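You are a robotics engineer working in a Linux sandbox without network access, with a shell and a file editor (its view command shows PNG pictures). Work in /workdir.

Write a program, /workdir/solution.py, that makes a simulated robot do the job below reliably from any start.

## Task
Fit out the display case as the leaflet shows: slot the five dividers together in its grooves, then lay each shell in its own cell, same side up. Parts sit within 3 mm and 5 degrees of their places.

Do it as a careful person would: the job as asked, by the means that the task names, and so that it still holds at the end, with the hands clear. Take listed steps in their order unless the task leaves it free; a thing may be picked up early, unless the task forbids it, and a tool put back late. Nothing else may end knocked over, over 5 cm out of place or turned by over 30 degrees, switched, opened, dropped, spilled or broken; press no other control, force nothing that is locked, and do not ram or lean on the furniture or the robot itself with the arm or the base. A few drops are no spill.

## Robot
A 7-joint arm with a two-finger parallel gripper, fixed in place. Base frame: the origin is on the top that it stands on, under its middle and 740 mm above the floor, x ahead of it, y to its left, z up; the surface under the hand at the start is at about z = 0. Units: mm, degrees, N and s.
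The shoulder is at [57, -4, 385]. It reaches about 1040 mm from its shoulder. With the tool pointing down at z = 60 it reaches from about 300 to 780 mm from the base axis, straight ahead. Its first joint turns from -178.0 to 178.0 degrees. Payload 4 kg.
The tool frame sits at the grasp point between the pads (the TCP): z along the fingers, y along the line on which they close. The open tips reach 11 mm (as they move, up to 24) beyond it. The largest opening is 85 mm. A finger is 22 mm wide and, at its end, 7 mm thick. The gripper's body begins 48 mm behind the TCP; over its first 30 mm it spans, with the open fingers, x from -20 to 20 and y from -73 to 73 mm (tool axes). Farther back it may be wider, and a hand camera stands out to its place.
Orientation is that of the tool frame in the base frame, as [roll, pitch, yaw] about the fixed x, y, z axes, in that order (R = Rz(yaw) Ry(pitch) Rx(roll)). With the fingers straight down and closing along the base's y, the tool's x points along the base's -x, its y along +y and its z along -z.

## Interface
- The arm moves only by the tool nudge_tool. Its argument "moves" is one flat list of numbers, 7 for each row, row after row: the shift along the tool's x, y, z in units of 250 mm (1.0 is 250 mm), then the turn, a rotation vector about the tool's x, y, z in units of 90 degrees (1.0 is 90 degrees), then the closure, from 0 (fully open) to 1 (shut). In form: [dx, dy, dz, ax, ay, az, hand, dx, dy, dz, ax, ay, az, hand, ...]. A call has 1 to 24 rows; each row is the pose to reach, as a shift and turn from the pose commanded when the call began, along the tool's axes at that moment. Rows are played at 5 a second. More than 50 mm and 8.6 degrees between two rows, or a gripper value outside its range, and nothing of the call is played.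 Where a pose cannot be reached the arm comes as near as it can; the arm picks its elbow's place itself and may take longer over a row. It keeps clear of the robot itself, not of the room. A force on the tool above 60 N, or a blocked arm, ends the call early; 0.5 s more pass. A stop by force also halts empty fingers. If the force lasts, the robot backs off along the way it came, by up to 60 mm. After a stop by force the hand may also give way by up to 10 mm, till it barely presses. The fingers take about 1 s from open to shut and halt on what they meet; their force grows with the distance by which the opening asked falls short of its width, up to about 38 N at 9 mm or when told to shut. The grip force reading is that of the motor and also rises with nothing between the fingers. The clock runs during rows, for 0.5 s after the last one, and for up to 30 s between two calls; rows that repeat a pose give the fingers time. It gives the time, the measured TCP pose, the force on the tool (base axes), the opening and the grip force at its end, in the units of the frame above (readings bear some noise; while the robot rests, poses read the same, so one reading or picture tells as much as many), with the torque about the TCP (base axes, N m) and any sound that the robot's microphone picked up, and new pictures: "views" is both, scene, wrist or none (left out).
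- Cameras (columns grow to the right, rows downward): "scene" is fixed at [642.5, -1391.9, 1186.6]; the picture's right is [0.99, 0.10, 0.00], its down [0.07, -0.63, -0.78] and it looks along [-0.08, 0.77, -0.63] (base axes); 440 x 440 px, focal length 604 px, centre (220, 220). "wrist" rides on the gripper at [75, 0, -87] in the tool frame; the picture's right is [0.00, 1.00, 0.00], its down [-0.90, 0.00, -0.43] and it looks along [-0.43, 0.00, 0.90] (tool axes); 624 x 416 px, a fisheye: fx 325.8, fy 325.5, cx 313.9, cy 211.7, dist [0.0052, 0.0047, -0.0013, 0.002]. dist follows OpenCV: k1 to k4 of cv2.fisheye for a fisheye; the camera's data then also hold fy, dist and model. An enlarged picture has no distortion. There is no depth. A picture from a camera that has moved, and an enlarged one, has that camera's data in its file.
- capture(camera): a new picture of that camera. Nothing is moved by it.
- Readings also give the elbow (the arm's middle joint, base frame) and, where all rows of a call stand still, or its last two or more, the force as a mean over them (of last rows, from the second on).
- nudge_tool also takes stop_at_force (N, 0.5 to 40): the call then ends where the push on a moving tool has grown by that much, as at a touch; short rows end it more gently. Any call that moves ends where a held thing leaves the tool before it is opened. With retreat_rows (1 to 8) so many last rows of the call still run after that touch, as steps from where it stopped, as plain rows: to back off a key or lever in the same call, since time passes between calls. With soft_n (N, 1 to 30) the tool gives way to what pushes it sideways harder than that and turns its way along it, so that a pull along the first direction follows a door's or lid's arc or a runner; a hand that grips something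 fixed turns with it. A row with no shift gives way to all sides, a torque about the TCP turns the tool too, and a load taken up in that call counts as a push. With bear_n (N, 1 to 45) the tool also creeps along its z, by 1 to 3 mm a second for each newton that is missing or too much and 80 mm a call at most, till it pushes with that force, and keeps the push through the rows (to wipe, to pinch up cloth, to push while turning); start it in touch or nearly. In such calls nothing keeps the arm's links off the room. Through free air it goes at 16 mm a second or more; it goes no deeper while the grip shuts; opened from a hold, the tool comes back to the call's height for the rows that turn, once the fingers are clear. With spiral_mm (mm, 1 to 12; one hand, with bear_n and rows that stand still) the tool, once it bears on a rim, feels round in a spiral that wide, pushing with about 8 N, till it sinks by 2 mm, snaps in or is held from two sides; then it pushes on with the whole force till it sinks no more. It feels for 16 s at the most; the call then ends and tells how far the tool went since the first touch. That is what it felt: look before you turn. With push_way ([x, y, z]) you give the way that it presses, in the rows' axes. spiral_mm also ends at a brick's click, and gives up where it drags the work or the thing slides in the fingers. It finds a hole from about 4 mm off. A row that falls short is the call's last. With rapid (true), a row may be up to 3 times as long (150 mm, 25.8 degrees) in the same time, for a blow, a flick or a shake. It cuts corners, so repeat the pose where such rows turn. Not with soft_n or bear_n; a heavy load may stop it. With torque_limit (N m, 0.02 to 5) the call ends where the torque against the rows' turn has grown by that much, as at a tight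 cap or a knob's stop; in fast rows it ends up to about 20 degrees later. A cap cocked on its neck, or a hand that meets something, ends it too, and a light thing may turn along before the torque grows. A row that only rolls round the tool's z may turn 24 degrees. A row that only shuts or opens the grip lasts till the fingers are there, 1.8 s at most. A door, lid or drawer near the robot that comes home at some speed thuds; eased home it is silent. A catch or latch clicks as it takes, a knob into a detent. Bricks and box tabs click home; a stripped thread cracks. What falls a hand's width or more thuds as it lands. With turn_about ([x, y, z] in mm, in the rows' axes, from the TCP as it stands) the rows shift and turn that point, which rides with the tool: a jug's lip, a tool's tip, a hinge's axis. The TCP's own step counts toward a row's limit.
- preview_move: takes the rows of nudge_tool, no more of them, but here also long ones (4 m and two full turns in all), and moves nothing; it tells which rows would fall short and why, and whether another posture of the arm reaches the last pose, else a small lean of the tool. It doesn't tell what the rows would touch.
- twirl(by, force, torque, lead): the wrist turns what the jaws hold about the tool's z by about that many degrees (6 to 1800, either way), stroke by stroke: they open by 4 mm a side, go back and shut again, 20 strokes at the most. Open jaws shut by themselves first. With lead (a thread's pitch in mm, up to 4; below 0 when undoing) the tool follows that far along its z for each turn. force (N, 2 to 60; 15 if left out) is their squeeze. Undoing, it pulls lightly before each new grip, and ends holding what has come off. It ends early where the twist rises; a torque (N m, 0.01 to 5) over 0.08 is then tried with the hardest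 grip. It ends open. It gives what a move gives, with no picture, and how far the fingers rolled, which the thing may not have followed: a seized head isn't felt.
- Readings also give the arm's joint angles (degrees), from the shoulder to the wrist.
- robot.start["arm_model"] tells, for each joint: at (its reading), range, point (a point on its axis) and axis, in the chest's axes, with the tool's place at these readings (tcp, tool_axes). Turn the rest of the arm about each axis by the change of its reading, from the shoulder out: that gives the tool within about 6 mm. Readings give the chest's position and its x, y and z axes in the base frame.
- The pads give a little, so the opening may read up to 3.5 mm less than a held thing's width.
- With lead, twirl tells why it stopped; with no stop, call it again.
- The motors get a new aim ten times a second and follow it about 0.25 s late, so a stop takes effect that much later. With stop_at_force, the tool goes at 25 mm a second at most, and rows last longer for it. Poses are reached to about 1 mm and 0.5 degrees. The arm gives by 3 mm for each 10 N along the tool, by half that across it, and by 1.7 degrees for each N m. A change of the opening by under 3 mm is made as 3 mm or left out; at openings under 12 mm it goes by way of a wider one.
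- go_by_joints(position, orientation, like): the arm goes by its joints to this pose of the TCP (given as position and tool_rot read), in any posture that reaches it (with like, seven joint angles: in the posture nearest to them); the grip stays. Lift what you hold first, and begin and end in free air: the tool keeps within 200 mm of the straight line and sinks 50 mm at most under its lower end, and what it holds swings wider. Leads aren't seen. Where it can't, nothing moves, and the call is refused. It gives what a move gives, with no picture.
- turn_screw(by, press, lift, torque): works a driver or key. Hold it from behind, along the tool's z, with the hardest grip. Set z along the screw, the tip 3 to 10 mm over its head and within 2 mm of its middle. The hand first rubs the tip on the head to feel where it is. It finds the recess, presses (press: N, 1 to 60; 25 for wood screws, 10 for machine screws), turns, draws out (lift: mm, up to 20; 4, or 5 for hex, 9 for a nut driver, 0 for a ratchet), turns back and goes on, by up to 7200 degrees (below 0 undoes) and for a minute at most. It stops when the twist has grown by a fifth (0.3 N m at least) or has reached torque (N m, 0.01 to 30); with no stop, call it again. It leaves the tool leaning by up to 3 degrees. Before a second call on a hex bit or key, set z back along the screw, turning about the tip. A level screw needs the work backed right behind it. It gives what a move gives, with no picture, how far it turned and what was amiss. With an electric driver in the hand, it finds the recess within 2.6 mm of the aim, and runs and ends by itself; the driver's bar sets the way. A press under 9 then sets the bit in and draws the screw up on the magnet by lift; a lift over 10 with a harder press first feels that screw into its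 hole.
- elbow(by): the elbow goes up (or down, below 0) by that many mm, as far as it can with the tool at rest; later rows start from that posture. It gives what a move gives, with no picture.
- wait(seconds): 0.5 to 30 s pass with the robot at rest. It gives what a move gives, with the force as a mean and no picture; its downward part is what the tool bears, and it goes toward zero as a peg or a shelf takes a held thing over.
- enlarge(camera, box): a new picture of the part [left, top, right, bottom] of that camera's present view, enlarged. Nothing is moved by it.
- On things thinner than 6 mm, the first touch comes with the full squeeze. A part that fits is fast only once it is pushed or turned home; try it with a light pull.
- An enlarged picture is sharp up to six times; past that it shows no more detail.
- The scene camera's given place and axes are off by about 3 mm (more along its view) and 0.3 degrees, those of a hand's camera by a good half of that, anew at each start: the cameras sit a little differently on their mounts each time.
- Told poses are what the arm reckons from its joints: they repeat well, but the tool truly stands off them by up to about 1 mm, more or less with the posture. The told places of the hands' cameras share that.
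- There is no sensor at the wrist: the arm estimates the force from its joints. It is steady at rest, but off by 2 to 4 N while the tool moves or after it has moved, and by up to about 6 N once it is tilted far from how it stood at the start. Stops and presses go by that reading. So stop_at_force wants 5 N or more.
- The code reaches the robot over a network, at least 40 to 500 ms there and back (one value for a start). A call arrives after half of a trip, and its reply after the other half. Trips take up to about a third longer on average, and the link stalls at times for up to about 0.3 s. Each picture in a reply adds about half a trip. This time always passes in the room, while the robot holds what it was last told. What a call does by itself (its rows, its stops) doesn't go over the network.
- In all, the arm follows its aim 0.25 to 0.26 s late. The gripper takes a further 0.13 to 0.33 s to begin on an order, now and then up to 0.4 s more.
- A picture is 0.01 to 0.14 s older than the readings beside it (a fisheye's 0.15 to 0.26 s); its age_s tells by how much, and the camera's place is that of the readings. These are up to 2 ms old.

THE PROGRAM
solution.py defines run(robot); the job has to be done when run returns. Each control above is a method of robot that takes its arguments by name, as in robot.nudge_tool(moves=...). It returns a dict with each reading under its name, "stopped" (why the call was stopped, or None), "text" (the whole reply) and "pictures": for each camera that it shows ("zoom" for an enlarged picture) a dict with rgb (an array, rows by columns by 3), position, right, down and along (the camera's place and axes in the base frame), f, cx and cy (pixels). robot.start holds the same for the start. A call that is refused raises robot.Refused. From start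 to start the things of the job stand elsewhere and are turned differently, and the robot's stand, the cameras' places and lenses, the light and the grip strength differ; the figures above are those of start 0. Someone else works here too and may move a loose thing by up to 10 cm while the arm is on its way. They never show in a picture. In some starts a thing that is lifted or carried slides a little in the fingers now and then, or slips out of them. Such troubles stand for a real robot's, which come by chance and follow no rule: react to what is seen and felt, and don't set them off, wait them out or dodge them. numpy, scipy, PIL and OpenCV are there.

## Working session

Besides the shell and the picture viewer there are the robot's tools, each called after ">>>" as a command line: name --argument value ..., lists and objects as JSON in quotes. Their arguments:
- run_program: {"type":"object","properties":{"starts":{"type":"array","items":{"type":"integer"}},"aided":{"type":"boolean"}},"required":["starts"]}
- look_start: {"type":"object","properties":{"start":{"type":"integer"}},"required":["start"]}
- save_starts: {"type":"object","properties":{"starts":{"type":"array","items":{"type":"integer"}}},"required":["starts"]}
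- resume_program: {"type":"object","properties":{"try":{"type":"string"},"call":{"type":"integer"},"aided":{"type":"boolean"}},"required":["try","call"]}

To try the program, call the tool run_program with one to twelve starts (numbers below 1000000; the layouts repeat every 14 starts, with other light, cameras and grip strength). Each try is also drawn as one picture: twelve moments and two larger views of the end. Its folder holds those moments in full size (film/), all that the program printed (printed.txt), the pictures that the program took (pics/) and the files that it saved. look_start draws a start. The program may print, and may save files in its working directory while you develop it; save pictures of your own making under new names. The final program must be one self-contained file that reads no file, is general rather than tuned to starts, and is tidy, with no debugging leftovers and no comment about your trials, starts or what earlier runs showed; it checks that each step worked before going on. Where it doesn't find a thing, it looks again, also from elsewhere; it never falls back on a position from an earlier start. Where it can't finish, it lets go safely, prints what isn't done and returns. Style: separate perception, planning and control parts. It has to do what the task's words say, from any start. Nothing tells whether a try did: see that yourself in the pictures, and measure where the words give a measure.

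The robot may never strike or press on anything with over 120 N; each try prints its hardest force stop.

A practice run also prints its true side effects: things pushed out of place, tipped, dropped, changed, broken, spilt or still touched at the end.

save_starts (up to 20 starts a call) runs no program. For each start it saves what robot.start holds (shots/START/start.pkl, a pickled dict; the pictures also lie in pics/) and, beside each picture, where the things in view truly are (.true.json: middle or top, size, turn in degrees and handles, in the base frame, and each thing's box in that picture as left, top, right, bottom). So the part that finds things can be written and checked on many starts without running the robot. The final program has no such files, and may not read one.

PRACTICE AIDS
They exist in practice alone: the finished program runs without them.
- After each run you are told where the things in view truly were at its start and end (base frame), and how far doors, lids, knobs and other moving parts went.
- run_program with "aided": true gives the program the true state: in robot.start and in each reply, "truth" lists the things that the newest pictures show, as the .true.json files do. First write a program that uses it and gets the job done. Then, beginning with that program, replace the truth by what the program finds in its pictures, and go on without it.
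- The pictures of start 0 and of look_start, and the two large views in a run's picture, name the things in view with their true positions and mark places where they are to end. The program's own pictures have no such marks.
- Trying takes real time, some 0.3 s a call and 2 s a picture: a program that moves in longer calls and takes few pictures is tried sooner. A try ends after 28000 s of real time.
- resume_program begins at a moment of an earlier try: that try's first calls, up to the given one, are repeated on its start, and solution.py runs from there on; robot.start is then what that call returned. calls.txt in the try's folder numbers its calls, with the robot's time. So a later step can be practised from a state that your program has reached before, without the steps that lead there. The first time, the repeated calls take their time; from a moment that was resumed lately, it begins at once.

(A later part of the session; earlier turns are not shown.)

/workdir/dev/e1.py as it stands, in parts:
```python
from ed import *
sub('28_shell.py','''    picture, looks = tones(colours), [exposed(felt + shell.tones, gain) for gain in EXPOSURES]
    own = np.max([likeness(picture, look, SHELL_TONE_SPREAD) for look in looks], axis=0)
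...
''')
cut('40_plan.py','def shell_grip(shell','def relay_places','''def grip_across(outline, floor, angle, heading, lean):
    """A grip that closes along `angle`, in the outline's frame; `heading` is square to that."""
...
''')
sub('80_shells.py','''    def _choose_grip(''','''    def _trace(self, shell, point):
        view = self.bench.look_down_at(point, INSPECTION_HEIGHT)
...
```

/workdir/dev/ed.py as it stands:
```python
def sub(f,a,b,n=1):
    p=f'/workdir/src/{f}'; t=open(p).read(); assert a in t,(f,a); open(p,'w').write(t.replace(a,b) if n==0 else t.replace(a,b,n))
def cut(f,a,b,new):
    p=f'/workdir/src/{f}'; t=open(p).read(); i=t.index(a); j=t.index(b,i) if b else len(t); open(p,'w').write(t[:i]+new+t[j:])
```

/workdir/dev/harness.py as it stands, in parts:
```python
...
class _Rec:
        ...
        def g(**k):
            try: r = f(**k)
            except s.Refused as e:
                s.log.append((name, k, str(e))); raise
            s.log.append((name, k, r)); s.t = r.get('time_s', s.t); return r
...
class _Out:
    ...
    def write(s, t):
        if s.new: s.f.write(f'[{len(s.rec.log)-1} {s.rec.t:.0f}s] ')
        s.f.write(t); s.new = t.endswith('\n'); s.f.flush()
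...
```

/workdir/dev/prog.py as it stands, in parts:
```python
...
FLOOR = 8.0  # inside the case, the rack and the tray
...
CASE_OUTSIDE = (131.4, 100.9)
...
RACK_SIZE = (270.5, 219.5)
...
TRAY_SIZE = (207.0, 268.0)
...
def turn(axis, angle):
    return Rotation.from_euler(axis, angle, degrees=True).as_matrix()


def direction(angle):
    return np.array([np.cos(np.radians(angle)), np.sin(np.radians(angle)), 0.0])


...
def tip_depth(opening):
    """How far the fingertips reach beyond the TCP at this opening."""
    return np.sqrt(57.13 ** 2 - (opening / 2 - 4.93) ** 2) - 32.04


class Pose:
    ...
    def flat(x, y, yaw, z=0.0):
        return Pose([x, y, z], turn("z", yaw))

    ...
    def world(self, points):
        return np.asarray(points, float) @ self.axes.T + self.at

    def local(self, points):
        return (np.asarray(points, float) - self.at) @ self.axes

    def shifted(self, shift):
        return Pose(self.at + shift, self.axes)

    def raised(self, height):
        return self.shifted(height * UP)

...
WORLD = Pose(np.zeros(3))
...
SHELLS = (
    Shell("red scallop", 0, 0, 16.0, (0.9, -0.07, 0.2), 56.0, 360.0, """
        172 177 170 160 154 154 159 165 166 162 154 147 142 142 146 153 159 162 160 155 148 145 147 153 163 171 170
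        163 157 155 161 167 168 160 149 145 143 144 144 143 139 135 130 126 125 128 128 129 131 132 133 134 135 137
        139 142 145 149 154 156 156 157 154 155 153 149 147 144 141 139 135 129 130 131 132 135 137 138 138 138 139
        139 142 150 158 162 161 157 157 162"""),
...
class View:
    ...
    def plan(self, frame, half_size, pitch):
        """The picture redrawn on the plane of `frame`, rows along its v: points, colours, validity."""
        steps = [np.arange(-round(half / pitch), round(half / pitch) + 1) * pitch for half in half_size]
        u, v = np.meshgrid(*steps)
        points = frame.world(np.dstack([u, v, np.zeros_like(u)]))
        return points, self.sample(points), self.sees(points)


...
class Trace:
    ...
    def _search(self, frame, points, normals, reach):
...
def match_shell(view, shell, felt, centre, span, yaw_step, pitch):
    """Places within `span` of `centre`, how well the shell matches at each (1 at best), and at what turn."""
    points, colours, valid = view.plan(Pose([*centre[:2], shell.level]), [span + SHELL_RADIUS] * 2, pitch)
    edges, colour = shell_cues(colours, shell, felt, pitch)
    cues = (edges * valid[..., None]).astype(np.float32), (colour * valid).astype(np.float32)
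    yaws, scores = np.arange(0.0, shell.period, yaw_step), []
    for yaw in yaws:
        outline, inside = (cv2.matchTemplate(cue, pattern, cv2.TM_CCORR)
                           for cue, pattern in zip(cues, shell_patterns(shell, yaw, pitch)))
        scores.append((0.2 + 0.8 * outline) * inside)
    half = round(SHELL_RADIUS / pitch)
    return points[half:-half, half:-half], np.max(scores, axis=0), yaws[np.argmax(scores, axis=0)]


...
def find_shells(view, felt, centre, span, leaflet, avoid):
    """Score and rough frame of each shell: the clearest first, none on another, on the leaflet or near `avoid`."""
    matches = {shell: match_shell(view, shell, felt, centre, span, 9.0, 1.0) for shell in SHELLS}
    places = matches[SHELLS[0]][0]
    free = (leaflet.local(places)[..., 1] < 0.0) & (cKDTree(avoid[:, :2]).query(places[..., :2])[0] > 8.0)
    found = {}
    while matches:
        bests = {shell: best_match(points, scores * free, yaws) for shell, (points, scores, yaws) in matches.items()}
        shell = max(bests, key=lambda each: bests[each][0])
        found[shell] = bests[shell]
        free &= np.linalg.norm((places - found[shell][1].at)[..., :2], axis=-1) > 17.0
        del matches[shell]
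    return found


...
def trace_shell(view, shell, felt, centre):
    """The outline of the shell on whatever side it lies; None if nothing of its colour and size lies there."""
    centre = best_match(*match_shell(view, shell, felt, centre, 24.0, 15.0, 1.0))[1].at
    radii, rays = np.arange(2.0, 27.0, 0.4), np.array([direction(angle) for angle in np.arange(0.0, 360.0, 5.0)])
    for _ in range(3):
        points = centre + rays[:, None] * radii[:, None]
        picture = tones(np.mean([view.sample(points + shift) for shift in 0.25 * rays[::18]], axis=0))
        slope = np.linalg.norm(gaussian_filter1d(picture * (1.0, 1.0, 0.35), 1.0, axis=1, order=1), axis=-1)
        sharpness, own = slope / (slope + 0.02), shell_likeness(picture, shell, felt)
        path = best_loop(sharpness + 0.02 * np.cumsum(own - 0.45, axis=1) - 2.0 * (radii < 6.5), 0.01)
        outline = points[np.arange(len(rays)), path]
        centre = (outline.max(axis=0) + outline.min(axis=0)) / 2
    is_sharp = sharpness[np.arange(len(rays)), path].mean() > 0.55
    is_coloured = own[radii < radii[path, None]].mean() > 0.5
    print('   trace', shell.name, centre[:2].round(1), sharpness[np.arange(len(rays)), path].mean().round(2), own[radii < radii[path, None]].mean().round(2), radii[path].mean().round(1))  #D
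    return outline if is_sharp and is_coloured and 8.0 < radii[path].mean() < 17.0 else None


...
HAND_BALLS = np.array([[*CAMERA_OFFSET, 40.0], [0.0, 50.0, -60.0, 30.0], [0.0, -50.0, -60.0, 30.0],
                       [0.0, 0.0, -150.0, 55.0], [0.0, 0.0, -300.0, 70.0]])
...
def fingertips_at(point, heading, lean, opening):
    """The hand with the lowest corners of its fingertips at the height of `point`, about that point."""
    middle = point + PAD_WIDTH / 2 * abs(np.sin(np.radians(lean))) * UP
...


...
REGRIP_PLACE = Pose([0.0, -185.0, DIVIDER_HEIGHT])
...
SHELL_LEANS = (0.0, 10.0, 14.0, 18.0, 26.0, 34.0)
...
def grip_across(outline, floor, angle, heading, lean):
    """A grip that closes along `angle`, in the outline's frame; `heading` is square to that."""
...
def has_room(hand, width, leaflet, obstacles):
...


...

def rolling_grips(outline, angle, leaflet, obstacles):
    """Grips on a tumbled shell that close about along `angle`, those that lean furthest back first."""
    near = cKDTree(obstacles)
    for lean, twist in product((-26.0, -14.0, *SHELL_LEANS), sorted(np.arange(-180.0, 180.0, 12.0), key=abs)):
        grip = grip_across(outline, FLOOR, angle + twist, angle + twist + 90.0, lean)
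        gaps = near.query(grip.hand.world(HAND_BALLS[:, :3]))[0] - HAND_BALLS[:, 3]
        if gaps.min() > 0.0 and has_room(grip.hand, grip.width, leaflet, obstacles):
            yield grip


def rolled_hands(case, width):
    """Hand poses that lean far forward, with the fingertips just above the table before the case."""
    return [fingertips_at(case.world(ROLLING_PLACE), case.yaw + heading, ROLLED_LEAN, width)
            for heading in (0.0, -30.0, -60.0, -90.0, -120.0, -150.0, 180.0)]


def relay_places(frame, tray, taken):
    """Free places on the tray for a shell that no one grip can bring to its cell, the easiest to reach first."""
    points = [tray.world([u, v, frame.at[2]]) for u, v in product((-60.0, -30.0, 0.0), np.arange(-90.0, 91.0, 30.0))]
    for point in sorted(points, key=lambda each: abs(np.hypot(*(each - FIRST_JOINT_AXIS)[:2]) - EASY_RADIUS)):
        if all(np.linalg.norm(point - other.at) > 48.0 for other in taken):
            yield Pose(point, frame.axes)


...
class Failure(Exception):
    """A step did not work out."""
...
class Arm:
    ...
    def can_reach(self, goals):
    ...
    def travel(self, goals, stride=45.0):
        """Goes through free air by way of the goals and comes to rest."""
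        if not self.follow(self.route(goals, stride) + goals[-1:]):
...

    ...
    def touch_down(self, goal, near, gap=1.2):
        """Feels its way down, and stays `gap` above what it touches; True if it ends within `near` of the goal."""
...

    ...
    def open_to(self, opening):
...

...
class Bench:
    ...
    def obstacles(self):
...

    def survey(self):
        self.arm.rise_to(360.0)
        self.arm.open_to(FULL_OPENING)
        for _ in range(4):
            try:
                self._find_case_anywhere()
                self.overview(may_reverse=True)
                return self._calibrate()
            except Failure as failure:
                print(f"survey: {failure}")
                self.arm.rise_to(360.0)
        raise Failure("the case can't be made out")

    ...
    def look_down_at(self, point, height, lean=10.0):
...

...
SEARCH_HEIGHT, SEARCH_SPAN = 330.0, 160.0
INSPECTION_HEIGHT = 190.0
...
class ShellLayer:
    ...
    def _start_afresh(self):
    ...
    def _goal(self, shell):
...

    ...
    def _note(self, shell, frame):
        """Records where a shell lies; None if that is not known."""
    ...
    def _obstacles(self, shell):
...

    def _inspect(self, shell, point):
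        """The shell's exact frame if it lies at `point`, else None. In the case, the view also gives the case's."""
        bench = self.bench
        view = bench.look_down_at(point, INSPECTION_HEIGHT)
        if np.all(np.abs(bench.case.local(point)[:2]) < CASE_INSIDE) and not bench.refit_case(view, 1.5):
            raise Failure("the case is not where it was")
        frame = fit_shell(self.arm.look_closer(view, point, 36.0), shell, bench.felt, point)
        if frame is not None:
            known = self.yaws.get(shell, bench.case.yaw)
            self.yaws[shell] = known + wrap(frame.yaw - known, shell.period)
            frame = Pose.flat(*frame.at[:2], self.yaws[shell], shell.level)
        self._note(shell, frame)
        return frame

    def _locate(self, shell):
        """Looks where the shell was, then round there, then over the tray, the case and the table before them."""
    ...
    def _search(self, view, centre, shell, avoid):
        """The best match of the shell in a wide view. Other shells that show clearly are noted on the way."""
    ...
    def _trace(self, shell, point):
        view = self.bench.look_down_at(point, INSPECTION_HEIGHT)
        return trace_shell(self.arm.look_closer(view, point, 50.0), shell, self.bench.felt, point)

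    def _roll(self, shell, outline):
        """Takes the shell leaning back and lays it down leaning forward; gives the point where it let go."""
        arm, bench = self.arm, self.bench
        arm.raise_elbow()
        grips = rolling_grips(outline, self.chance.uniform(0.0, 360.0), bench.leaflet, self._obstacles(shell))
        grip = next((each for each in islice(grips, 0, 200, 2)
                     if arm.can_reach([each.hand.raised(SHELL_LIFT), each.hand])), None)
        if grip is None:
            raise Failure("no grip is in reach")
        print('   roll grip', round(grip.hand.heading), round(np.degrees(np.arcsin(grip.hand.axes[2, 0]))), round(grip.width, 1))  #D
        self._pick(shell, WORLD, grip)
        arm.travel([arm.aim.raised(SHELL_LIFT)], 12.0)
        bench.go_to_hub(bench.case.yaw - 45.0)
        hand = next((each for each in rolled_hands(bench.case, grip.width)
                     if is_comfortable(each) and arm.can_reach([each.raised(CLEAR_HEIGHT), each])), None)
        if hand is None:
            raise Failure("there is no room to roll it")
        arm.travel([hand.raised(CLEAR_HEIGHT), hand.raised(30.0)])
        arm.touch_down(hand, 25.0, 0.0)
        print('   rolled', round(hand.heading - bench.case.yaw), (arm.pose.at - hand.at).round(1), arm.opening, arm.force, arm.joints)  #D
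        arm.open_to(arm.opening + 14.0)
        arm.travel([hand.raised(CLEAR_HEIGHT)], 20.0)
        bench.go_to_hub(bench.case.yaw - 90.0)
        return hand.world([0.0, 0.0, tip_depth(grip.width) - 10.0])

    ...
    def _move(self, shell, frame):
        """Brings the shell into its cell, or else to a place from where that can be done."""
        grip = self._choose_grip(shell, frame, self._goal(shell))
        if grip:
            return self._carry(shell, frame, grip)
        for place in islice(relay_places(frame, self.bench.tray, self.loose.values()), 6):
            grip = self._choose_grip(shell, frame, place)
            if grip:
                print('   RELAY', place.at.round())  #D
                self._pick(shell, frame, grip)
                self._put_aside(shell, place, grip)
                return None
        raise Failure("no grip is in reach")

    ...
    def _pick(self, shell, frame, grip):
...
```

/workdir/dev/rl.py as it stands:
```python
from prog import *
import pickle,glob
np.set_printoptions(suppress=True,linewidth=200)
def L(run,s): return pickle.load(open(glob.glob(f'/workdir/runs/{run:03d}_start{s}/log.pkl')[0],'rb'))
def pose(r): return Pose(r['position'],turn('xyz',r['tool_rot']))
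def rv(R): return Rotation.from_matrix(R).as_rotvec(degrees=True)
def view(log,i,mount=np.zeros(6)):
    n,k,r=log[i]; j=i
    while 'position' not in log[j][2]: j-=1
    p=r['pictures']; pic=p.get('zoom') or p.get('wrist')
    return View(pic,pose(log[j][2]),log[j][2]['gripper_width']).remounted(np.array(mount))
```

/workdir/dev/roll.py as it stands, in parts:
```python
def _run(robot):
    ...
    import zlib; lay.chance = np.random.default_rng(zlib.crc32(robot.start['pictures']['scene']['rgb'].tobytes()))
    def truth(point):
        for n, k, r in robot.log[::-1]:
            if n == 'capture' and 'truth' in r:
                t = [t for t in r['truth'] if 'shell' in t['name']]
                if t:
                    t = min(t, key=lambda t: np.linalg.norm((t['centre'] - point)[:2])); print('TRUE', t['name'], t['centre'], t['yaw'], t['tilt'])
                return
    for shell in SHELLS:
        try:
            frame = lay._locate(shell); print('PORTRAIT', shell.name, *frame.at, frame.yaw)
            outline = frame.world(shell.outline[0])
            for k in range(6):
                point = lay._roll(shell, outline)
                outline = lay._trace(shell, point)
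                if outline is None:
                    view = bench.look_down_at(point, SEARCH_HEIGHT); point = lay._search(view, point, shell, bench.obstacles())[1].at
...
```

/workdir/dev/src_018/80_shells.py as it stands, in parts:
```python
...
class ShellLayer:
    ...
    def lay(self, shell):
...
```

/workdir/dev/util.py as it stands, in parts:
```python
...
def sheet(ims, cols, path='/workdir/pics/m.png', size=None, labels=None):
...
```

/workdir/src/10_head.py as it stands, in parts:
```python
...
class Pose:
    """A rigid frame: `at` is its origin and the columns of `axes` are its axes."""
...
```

```bash
cd /workdir/runs; for s in 0 2; do echo == $s; grep -vE "search|overview|  case |  rack |   fit |parked" 040_start$s/out.txt | cut -c1-150 | head -48; done
```

```text
== 0
[15 25s] mount [0.49, -4.28, -0.18, -1.77, 1.99, 3.32, -0.11, 0.1, 0.02, 0.13, -0.02, 0.31, -0.15, -0.13, 0.15, 0.07, 0.25, -0.22, -0.03, -0.08, -0.32
[29 47s] PORTRAIT red scallop 695.6033975087009 -234.33951924907646 16.0 -31.743958003149473
[31 49s]    roll grip 74 -26 30.6
[35 58s]    gripped -0.1 [ 1.5 -0.5  1.1] [0.6 0.6 0.4] [-30.3  82.4   8.1  31.  -34.   77.2 -63.1]
[40 63s] red scallop the arm can't get back above the case
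[45 84s]   STOP stopped in row 3: the force on the tool changed by as much as was asked; the commanded pose now lies on the ro [ 350.1 -180.8   29.3] 
[46 85s]   STOP stopped in row 2: the force on the tool changed by as much as was asked; the commanded pose now lies on the ro [ 350.1 -180.7   29.3] 
[60 102s] PORTRAIT white cockle 653.7100882344819 -366.86392673540774 19.0 -16.091319857470232
[62 104s]    roll grip -14 -26 29.1
[67 116s]    gripped -0.2 [ 1.  -1.4  2.7] [ 0.7 -0.1 -0.5] [-22.   66.1  26.1  81.2 -78.2  30.1 -97.1]
[76 135s]   STOP stopped in row 8: the force on the tool changed by as much as was asked; the commanded pose now lies on the ro [ 358.4 -255.9   25.1]
[77 136s]    rolled -30 [ 0.3 -0.2  4.1] 28.9 [1.3 0.2 2.9] [-62.7 100.6 -29.4  32.    3.1 116.4 151.8]
[86 147s]    trace white cockle [ 360.2 -234.2] 0.86 0.98 12.6
[90 149s] SIDE white cockle 360.19016381640245 -234.12519653585306 19.0 False
[90 149s] TRUE cockle shell [360.0, -235.0, 14.0] 27.0 98
[95 151s]    roll grip -71 -26 28.0
[99 160s]    gripped -1.5 [-1.7  0.7  3.6] [-0.  -0.1 -0.7] [ -1.4  59.2  26.1 139.2   1.  -30.2 121. ]
[107 171s]   STOP stopped in row 8: the force on the tool changed by as much as was asked; the commanded pose now lies on the ro [ 359.1 -256.3   24.7
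[108 172s]    rolled -30 [0.4 0.1 4.1] 26.5 [2.2 2.2 0.7] [-59.4  98.8 -14.7  32.4  -9.4 116.8 157.3]
[117 184s]    trace white cockle [ 352.7 -228.9] 0.86 0.98 13.6
[121 185s] SIDE white cockle 352.5762263928237 -228.76199394253646 19.0 False
[121 185s] TRUE cockle shell [352.0, -229.0, 11.0] 80.0 164
[124 188s]    roll grip -224 -26 28.0
[129 200s]   STOP stopped in row 3: the held thing left the tool; the commanded pose is now the measured one [ 361.  -236.2   39. ] [ 360.3 -236.1   3
[129 200s]    gripped -9.1 [ 2.  -0.6  0.4] [ 0.7 -0.1  1.8] [-16.4  67.1  40.4  91.6 -40.5  66.4  29. ]
[129 200s] white cockle the fingers missed it
[141 214s] PORTRAIT blue mussel 694.1760444181987 -145.6043067300262 16.5 -6.93457923487081
[143 216s]    roll grip -77 -26 32.8
[147 226s]    gripped -8.8 [-0.2 -1.6  4.3] [ 0.2 -0.5  0.9] [ 8.5 68.2 18.1 70.3 14.4 38.4 89.8]
[147 226s] blue mussel the fingers missed it
[159 239s] PORTRAIT yellow clam 652.3536026577492 -278.1138092377185 16.5 8.778590512284689
[161 242s]    roll grip -9 -26 26.0
[166 254s]    gripped -1.7 [2.3 0.3 4.1] [-0.  -0.3  0.8] [-12.3  63.6  29.4  92.  -92.6  31.  -83.4]
[175 273s]   STOP stopped in row 8: the force on the tool changed by as much as was asked; the commanded pose now lies on the ro [ 357.4 -256.7   26. 
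[176 274s]    rolled -30 [ 0.  -0.7  5. ] 24.3 [0.  1.7 0.4] [-63.7 101.4 -33.6  31.6   6.4 117.  150.3]
[185 285s]    trace yellow clam [ 355.9 -245.8] 0.88 0.82 12.6
[189 287s] SIDE yellow clam 356.81901618382227 -245.70653455873122 16.5 True
[189 287s] TRUE clam shell [358.0, -247.0, 8.0] 13.0 172
[191 290s]    roll grip -141 -26 30.1
[195 298s]    gripped -8.8 [ 1.1 -0.5 -0.5] [-0.  -0.5  0.2] [  4.2  62.7  37.9 108.3 -21.7  31.6  79.3]
[195 298s] yellow clam the fingers missed it
[207 311s] PORTRAIT orange whelk 784.5302530155988 -235.60543637020578 18.0 -33.0277621853132
[218 314s]    roll grip -186 10 22.4
[222 324s]    gripped -2.4 [1.2 0.6 3.4] [-0.2 -0.7  0.7] [-19.6  79.8  -2.   32.1  -0.6  58.1  13.9]
[230 337s]   STOP stopped in row 8: the force on the tool changed by as much as was asked; the commanded pose now lies on the ro [ 358.  -256.    28.1
[231 338s]    rolled -30 [ 0.1 -0.2  7. ] 20.0 [2.3 2.3 0.7] [-63.8 101.3 -34.8  31.8   7.4 117.1 149.6]
[240 350s]    trace orange whelk [ 335.4 -242.3] 0.91 0.46 11.0
[247 362s]    trace orange whelk [ 335.2 -242.1] 0.91 0.48 10.9
== 2
[15 26s] mount [-0.05, -0.97, -0.24, -2.12, 1.61, 3.75, 0.19, 0.15, 0.07, -0.02, -0.12, -0.22, -0.09, 0.14, 0.03, 0.05, 0.05, 0.26, 0.06, -0.06, -0.16
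[29 47s] PORTRAIT red scallop 659.6079530979463 325.3703532380049 16.0 13.531755301360263
[31 50s]    roll grip -240 -26 30.5
[35 60s]    gripped -9.3 [-1.1  0.1  0.4] [-0.   0.5 -0. ] [ 19.   81.8  10.7  32.9 -37.4  75.7 -64.3]
[35 60s] red scallop the fingers missed it
[47 77s] PORTRAIT white cockle 723.273969566973 201.44846983904336 19.0 28.88394879661321
[49 79s]    roll grip -34 -26 29.2
[53 91s]    gripped -1.3 [1.9 0.5 1.4] [-0.3  0.3 -0.3] [28.  68.5  0.8 66.9 37.6 37.9 89.2]
[61 104s]   STOP stopped in row 8: the force on the tool changed by as much as was asked; the commanded pose now lies on the ro [422.6  69.4  24.3] [4
[62 105s]    rolled -30 [-0.3  0.7  3.4] 27.9 [-0.7  0.7  0.9] [-21.1  97.8 -36.3  47.9   6.3 104.3 145.6]
[71 117s]    trace white cockle [405.1  83.6] 0.87 0.96 12.9
[75 119s] SIDE white cockle 405.43271498755485 83.45548207859979 19.0 True
[75 119s] TRUE cockle shell [406.0, 83.0, 13.0] 58.0 88
[79 122s]    roll grip -187 -26 28.3
[84 136s]    gripped -4.8 [-1.3 -0.4  3.8] [-0.6  0.7  0.4] [ 32.2  66.3  41.   96.8 -46.6  65.8  24.9]
[92 151s]   STOP stopped in row 8: the force on the tool changed by as much as was asked; the commanded pose now lies on the ro [422.2  69.2  24. ] [4
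[93 152s]    rolled -30 [-0.7  0.8  3.3] 23.5 [-0.9  0.2  2.6] [-13.4  93.6 -13.5  48.3 -12.8 105.2 157.7]
[102 164s]    trace white cockle [396.7  78.9] 0.86 0.97 13.5
[106 166s] SIDE white cockle 396.7037554341889 78.91284400946908 19.0 False
[106 166s] TRUE cockle shell [395.0, 79.0, 11.0] -92.0 0
[108 168s]    roll grip -124 -26 26.8
[112 183s]    gripped -7.9 [ 0.  -0.4  3.4] [-0.5  0.4  1. ] [ 50.   63.7  38.3 103.3 -28.   47.3  56.5]
[112 183s] white cockle the fingers missed it
[113 184s]   STOP stopped in row 3: the held thing left the tool; the commanded pose is now the measured one [402.8  89.1  80.9] [403.1  87.5 100. ] [
[124 196s] PORTRAIT blue mussel 596.063935247427 386.95824192623246 16.5 38.18463950271122
[126 198s]    roll grip 12 -26 39.5
[130 210s]    gripped -2.3 [-1.   0.7  0.2] [ 0.1 -0.9 -0. ] [ 49.2  62.   12.2  87.8  19.6   9.4 127.8]
[134 215s]   STOP stopped in row 10: the held thing left the tool; the commanded pose is now the measured one [369.2 241.9 150.1] [370.2 242.4 150. ] 
[134 215s] blue mussel the arm stopped on its way
[145 228s] PORTRAIT yellow clam 659.7586591052885 263.60407206060063 16.5 53.168700460457195
[147 230s]    roll grip 30 -26 25.8
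[151 241s]   STOP stopped in row 4: the force on the tool changed by as much as was asked; the commanded pose now lies on the ro [650.9 258.1  47.9] [
[152 242s]   STOP stopped in row 2: the force on the tool changed by as much as was asked; the commanded pose now lies on the ro [650.9 258.4  47.7] [
[152 242s] yellow clam the fingers met something on their way down
[166 268s] PORTRAIT orange whelk 723.5400789560175 386.90174018042603 18.0 12.038992104530784
[176 270s]    roll grip -120 14 21.0
[180 280s]    gripped -0.2 [-0.5  0.9  0.1] [-0.4 -0.4  0.1] [ 27.8  78.7   3.4  35.5 -13.5  54.6  39.2]
[188 293s]   STOP stopped in row 8: the force on the tool changed by as much as was asked; the commanded pose now lies on the ro [424.5  68.4  23.7] [
[189 294s]    rolled -30 [0.3 0.4 2.9] 20.8 [-1.6  0.8  2.3] [-18.8  96.4 -29.8  47.4   1.  104.6 149.2]
[198 306s]    trace orange whelk [406.2  82.1] 0.9 0.54 11.1
[202 308s] SIDE orange whelk 405.5991965869 82.07945022925475 18.0 False
[202 308s] TRUE whelk shell [409.0, 80.0, 18.0] 176.0 55
[204 311s]    roll grip -46 -26 20.7
[207 318s]   STOP stopped in row 4: the force on the tool changed by as much as was asked; the commanded pose now lies on the ro [397.3  88.6  46.3] [
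[208 319s]   STOP stopped in row 2: the force on the tool changed by as much as was asked; the commanded pose now lies on the ro [397.9  90.3  46.5] [
[208 319s] orange whelk the fingers met something on their way down
[220 333s] PORTRAIT violet snail 595.071156706872 201.41736455812784 19.0 5.322544346623743
[222 336s]    roll grip -210 -26 25.8
```

```bash
cd /workdir/dev; cat > q4.py <<'E'
from q2 import *
S={s.name:s for s in SHELLS}
ims=[];lab=[]
for run,st in [(int(a.split(':')[0]),int(a.split(':')[1])) for a in sys.argv[1:]]:
    log=L(run,st); lines=open(f'/workdir/runs/{run:03d}_start{st}/out.txt').read().split('\n')
    for j,l in enumerate(lines):
        m=re.match(r'\[(\d+) \d+s\] (PORTRAIT|SIDE) (\w+ \w+) (\S+) (\S+) (\S+) (\S+)',l)
        if m:
            v=view(log,int(m[1])); c=[float(m[k]) for k in (4,5,6)]
            ims.append(v.plan(Pose(c),(26.,26.),0.35)[1][::-1]); t=lines[j+1].split()
            lab.append('P' if m[2]=='PORTRAIT' else f'{m[7][0]} {t[-1] if "TRUE" in t else ""}')
sheet(ims,9,labels=lab)
E
python3 q4.py 40:0 40:2; for s in 0 2; do grep -E "^\[[0-9]+ [0-9]+s\] (red|white|blue|yellow|orange|violet|cream|black|green|tiger|pink|teal)" ../runs/040_start$s/out.txt | cut -d' ' -f3- | tr '\n' '|'; echo; done
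```

```text
red scallop the arm can't get back above the case|white cockle the fingers missed it|blue mussel the fingers missed it|yellow clam the fingers missed it|orange whelk lost|violet snail the fingers missed it|cream turret the fingers missed it|black periwinkle no grip is in reach|green urchin no grip is in reach|tiger cowrie no grip is in reach|pink conch no grip is in reach|teal turban no grip is in reach|
red scallop the fingers missed it|white cockle the fingers missed it|blue mussel the arm stopped on its way|yellow clam the fingers met something on their way down|orange whelk the fingers met something on their way down|violet snail the fingers missed it|cream turret the fingers missed it|black periwinkle the fingers missed it|green urchin the fingers missed it|tiger cowrie the arm stopped on its way|pink conch the fingers missed it|teal turban the fingers missed it|
```

View /workdir/pics/m.png

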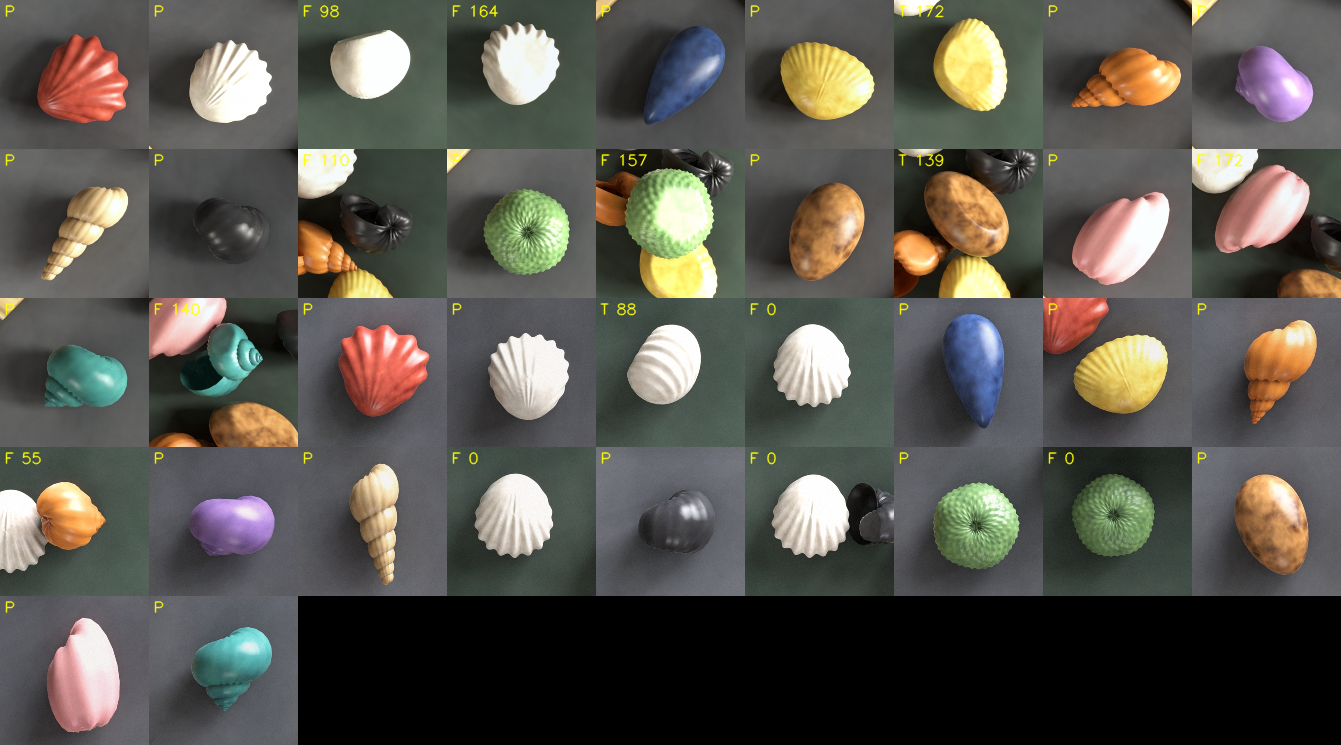

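```bash
cd /workdir/dev; cat > e2.py <<'E'
from ed import *
sub('28_shell.py','view.plan(Pose([*centre[:2], shell.level]), [span','view.plan(Pose(centre), [span')
sub('28_shell.py','''    matches = {shell: match_shell(view, shell, felt, centre, span, 9.0, 1.0) for shell in SHELLS}''','''    matches = {shell: match_shell(view, shell, felt, [*centre[:2], shell.level], span, 9.0, 1.0) for shell in SHELLS}''')
sub('60_bench.py','''    def survey(self):''','''    def floor_at(self, point):
        """Height of what a small thing at `point` lies on."""
        boards = ((self.case, np.multiply(CASE_OUTSIDE, 2)), (self.rack, RACK_SIZE), (self.tray, TRAY_SIZE))
        return FLOOR if any(np.all(2 * np.abs(frame.local(point)[:2]) < size) for frame, size in boards) else 0.0

    def survey(self):''')
sub('80_shells.py','''        bench = self.bench
        view = bench.look_down_at(point, INSPECTION_HEIGHT)
''','''        bench, point = self.bench, self._resting(shell, point)
        view = bench.look_down_at(point, INSPECTION_HEIGHT)
''')
sub('80_shells.py','''            frame = Pose.flat(*frame.at[:2], self.yaws[shell], shell.level)''','''            frame = Pose(frame.at, turn("z", self.yaws[shell]))''')
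sub('80_shells.py','''    def _inspect(''','''    def _resting(self, shell, point):
        return np.array([*point[:2], self.bench.floor_at(point) + shell.height / 2])

    def _inspect(''')
sub('80_shells.py','''        view = self.bench.look_down_at(point, INSPECTION_HEIGHT)
        return trace''','''        view, point = self.bench.look_down_at(point, INSPECTION_HEIGHT), self._resting(shell, point)
        return trace''')
sub('80_shells.py','relay_places(frame, self.bench.tray,','relay_places(shell, frame, self.bench.tray,')
sub('40_plan.py','def relay_places(frame,','def relay_places(shell, frame,')
sub('40_plan.py','[u, v, frame.at[2]]','[u, v, shell.level]')
cut('40_plan.py','def rolling_grips','def rolled_hands','''def rolling_grips(outline, floor, angle, leaflet, obstacles):
    """Steady grips on a tumbled shell that close about along `angle`, those that lean furthest back first.

    They are shifted so that the pads' lowest corners come near the shell's middle.
    """
    angles = angle + np.array(sorted(np.arange(-180.0, 180.0, 10.0), key=abs))
    widths = np.array([[np.ptp(outline @ direction(each + aside)) for aside in (-10.0, 0.0, 10.0)] for each in angles])
    steady = (np.ptp(widths, axis=1) < 0.06 * widths[:, 1]) & (widths[:, 1] < 1.3 * widths.min())
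    for lean, closing in product((-26.0, -14.0, *SHELL_LEANS), angles[steady | (widths[:, 1] < widths.min() + 1.0)]):
        shift = -12.0 * np.sin(np.radians(lean)) * direction(closing + 90.0)
        grip = grip_across(outline + shift, floor - 1.0, closing, closing + 90.0, lean)
        gaps = np.linalg.norm(grip.hand.world(HAND_BALLS[:, :3]) - obstacles[:, None], axis=-1) - HAND_BALLS[:, 3]
        if gaps.min() > 0.0 and has_room(grip.hand, grip.width, leaflet, obstacles):
            yield grip


''')
sub('80_shells.py','''        grips = rolling_grips(outline, self.chance.uniform(0.0, 360.0), bench.leaflet, self._obstacles(shell))
''','''        floor, angle = bench.floor_at(outline.mean(axis=0)), self.chance.uniform(0.0, 360.0)
        grips = rolling_grips(outline, floor, angle, bench.leaflet, self._obstacles(shell))
''')
sub('28_shell.py','''is_coloured = own[radii < radii[path, None]].mean() > 0.5''','''is_coloured = own[radii < radii[path, None]].mean() > 0.4''')
sub('80_shells.py','''return hand.world([0.0, 0.0, tip_depth(grip.width) - 10.0])''','''return hand.at''')
E
python3 e2.py; python3 - <<'E'
t=open('roll.py').read()
i=t.index('    for shell in SHELLS:')
t=t[:i]+'''    def seek(shell, point):
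        outline = lay._trace(shell, point)
        if outline is None:
            view = bench.look_down_at(point, SEARCH_HEIGHT); point = lay._search(view, point, shell, bench.obstacles())[1].at
            outline = lay._trace(shell, point)
            if outline is None: raise Failure('lost')
        return outline
    for shell in SHELLS:
        try:
            frame = lay._locate(shell); print('PORTRAIT', shell.name, *frame.at, frame.yaw)
            outline = frame.world(shell.outline[0])
            for k in range(7):
                try: point = lay._roll(shell, outline)
                except Failure as e:
                    print(shell.name, e); point = bench.case.world(REGRIP_PLACE.at) if arm.is_holding else outline.mean(0); lay._start_afresh()
                outline = seek(shell, point)
                c = outline.mean(0); f = lay._inspect(shell, c); print('SIDE', shell.name, *c, f is not None); truth(c)
            for k in range(3):
                c = outline.mean(0)
                grip = next(g for g in (grip_across(outline, bench.floor_at(c), a, a + 90, 0) for a in sorted(range(0, 360, 15), key=lambda a: np.ptp(outline @ direction(a)))) if arm.can_reach([g.hand.raised(45), g.hand]))
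                try:
                    lay._pick(shell, WORLD, grip); arm.travel([arm.aim.raised(80)], 20)
                    hand = grip.hand.shifted((lay._goal(shell).at - c) * [1, 1, 0]); arm.travel([hand.raised(80), hand.raised(30)]); arm.touch_down(hand, 20, 0)
                    arm.open_to(arm.opening + 6); arm.travel([hand.raised(80)]); lay._note(shell, lay._goal(shell)); break
                except Failure as e:
                    print(shell.name, 'away', e); lay._start_afresh(); outline = seek(shell, c)
        except (Failure, StopIteration) as e:
            print(shell.name, e); lay._start_afresh()
    print('done')
'''
open('roll.py','w').write(t)
E
python3 build.py harness roll; python3 - <<'E'
from prog import *
h=fingertips_at(np.zeros(3),0,-26,25); tip=tip_depth(25)
print(h.world([[11,0,tip],[-11,0,tip],[0,0,-50]]).round(1))
E
```

```text
[[ -9.9   0.    0. ]
 [  9.9   0.    9.6]
 [-32.7   0.   71.9]]
```

>>> run_program --starts '[0,2]' --aided true

```text
start 0: the program ran to its end; ended at 3242 s after 2218 calls; force stops 0; side effects: none; picture: runs/041_start0/film.png
truly, at the start (base frame, mm): display case middle [472.0, -66.0, 20.0], turned -46.0 degrees; long divider middle [195.0, 161.0, 19.0], turned -42.0 degrees; long divider middle [249.0, 221.0, 19.0], turned -42.0 degrees; short divider middle [168.0, 131.0, 19.0], turned -42.0 degrees; short divider middle [222.0, 191.0, 19.0], turned -42.0 degrees; short divider middle [275.0, 250.0, 19.0], turned -42.0 degrees; scallop shell middle [697.0, -236.0, 16.0], turned 29.0 degrees; cockle shell middle [655.0, -369.0, 19.0], turned 44.0 degrees; mussel shell middle [696.0, -147.0, 16.0], turned 53.0 degrees; clam shell middle [654.0, -280.0, 16.0], turned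 68.0 degrees; whelk shell middle [786.0, -238.0, 18.0], turned 27.0 degrees; snail shell middle [564.0, -279.0, 19.0], turned 20.0 degrees; turret shell middle [699.0, -325.0, 16.0], turned 55.0 degrees; periwinkle shell middle [741.0, -193.0, 18.0], turned 40.0 degrees; urchin shell middle [608.0, -235.0, 18.0], turned 31.0 degrees; tiger cowrie shell middle [743.0, -282.0, 18.0], turned 66.0 degrees
truly, at the end (base frame, mm): display case middle [471.0, -63.0, 20.0], turned -46.0 degrees; long divider middle [195.0, 161.0, 19.0], turned -42.0 degrees; long divider middle [249.0, 221.0, 19.0], turned -42.0 degrees; short divider middle [168.0, 131.0, 19.0], turned -42.0 degrees; short divider middle [222.0, 191.0, 19.0], turned -42.0 degrees; short divider middle [275.0, 250.0, 19.0], turned -42.0 degrees; scallop shell middle [461.0, 61.0, 16.0], turned -38.0 degrees; cockle shell middle [504.0, 17.0, 20.0], turned 22.0 degrees; mussel shell middle [548.0, -29.0, 17.0], turned 120.0 degrees; clam shell middle [590.0, -73.0, 16.0], turned -116.0 degrees; whelk shell middle [349.0, -304.0, 7.0], turned 165.0 degrees; snail shell middle [461.0, -25.0, 19.0], turned -33.0 degrees; turret shell middle [501.0, -71.0, 14.0], turned -38.0 degrees; periwinkle shell middle [741.0, -193.0, 18.0], turned 40.0 degrees; urchin shell middle [374.0, -27.0, 18.0], turned 133.0 degrees; tiger cowrie shell middle [417.0, -70.0, 18.0], turned 95.0 degrees
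[2215 3238s]   STOP stopped in row 8: the force on the tool changed by as much as was asked; the commanded pose now lies on the ro [ 500.9 -157.    34.8] [ 501.2 -157.1   27.2] [ -5.   55.8  22.5 102.6 -39.3  29.7 -96.4]
[2218 3242s] done

start 2: the program ran to its end; ended at 4076 s after 2804 calls; force stops 0; side effects: none; picture: runs/041_start2/film.png
truly, at the start (base frame, mm): display case middle [373.0, 286.0, 20.0], turned -2.0 degrees; long divider middle [73.0, 258.0, 19.0], turned 1.0 degrees; long divider middle [72.0, 338.0, 19.0], turned 1.0 degrees; short divider middle [74.0, 218.0, 19.0], turned 1.0 degrees; short divider middle [72.0, 298.0, 19.0], turned 1.0 degrees; short divider middle [71.0, 378.0, 19.0], turned 1.0 degrees; scallop shell middle [660.0, 325.0, 16.0], turned 74.0 degrees; cockle shell middle [724.0, 202.0, 19.0], turned 89.0 degrees; mussel shell middle [596.0, 388.0, 16.0], turned 98.0 degrees; clam shell middle [660.0, 264.0, 16.0], turned 113.0 degrees; whelk shell middle [724.0, 387.0, 18.0], turned 72.0 degrees; snail shell middle [596.0, 202.0, 19.0], turned 65.0 degrees; turret shell middle [724.0, 264.0, 16.0], turned 100.0 degrees; periwinkle shell middle [660.0, 388.0, 18.0], turned 85.0 degrees; urchin shell middle [596.0, 264.0, 18.0], turned 76.0 degrees; tiger cowrie shell middle [724.0, 326.0, 18.0], turned 111.0 degrees
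truly, at the end (base frame, mm): display case middle [370.0, 286.0, 20.0], turned -1.0 degrees; long divider middle [73.0, 258.0, 19.0], turned 1.0 degrees; long divider middle [72.0, 338.0, 19.0], turned 1.0 degrees; short divider middle [74.0, 218.0, 19.0], turned 1.0 degrees; short divider middle [72.0, 298.0, 19.0], turned 1.0 degrees; short divider middle [71.0, 378.0, 19.0], turned 1.0 degrees; scallop shell middle [284.0, 364.0, 16.0], turned 139.0 degrees; cockle shell middle [345.0, 364.0, 19.0], turned 125.0 degrees; mussel shell middle [403.0, 367.0, 16.0], turned -60.0 degrees; clam shell middle [465.0, 359.0, 16.0], turned 72.0 degrees; whelk shell middle [280.0, 309.0, 18.0], turned -51.0 degrees; snail shell middle [344.0, 305.0, 17.0], turned 90.0 degrees; turret shell middle [399.0, 306.0, 15.0], turned -56.0 degrees; periwinkle shell middle [461.0, 303.0, 19.0], turned 135.0 degrees; urchin shell middle [276.0, 242.0, 18.0], turned -67.0 degrees; tiger cowrie shell middle [337.0, 242.0, 18.0], turned 130.0 degrees
[2801 4072s]   STOP stopped in row 8: the force on the tool changed by as much as was asked; the commanded pose now lies on the ro [457.7 239.8  35.3] [457.9 239.5  27.3] [ 45.7  55.5  22.7 103.5 -40.7  29.3  64.4]
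[2804 4076s] done
```

```bash
cd /workdir/dev; python3 q4.py 41:2; for s in 0 2; do grep -E "^\[[0-9]+ [0-9]+s\] (red|white|blue|yellow|orange|violet|cream|black|green|tiger|pink|teal)" ../runs/041_start$s/out.txt | cut -d' ' -f4- | sed 's/the fingers //' | tr '\n' '|'; echo; grep -E "PORTRAIT|TRUE" ../runs/041_start$s/out.txt | awk '/PORTRAIT/{printf "\n%s:",$5} /TRUE/{printf " %s",$NF}'; echo; done
```

```text
scallop the arm can't get back above the case|clam the arm can't get back above the case|whelk lost|snail no grip is in reach|snail no grip is in reach|snail no grip is in reach|snail no grip is in reach|turret no grip is in reach|turret no grip is in reach|turret no grip is in reach|turret away the arm stopped on its way|periwinkle no place to look from is in reach|urchin no grip is in reach|urchin no grip is in reach|urchin no grip is in reach|urchin no grip is in reach|urchin no grip is in reach|cowrie the arm can't get back above the case|conch no grip is in reach|conch no grip is in reach|conch no grip is in reach|conch no grip is in reach|conch no grip is in reach|conch no grip is in reach|turban no grip is in reach|turban no grip is in reach|turban no grip is in reach|

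scallop: 0 164 164 0 164 0 164
cockle: 172 172 172 0 0 172 117
mussel: 155 0 155 165 88 0 85
clam: 0 164 164 164 0 164 0
whelk: 39
snail: 67 96 67 67 67 67 67
turret: 99 88 88 88 88 88 88
urchin: 180 180 180 180 180 180 180
cowrie: 0 168 0 130 0 154 0
conch: 97 97 97 97 97 97 97
turban: 97 97 97 97 97 97 97
turret the arm can't get back above the case|turret the arm stopped on its way|periwinkle the arm can't get back above the case|urchin no grip is in reach|urchin away the arm stopped on its way|cowrie the arm can't get back above the case|conch away missed it|

scallop: 164 0 164 164 0 164 0
cockle: 164 90 145 164 102 0 164
mussel: 85 155 88 155 0 85 0
clam: 164 0 172 0 164 0 164
whelk: 121 97 127 99 39 127 99
snail: 108 96 108 137 108 108 108
turret: 0 99 88 88 84 99 99
periwinkle: 0 122 84 122 113 122 113
urchin: 180 0 180 85 85 106 75
cowrie: 0 168 67 168 0 165 154
conch: 154 154 154 154 154 154 154
turban: 154 154 154 154 154 154 154
```

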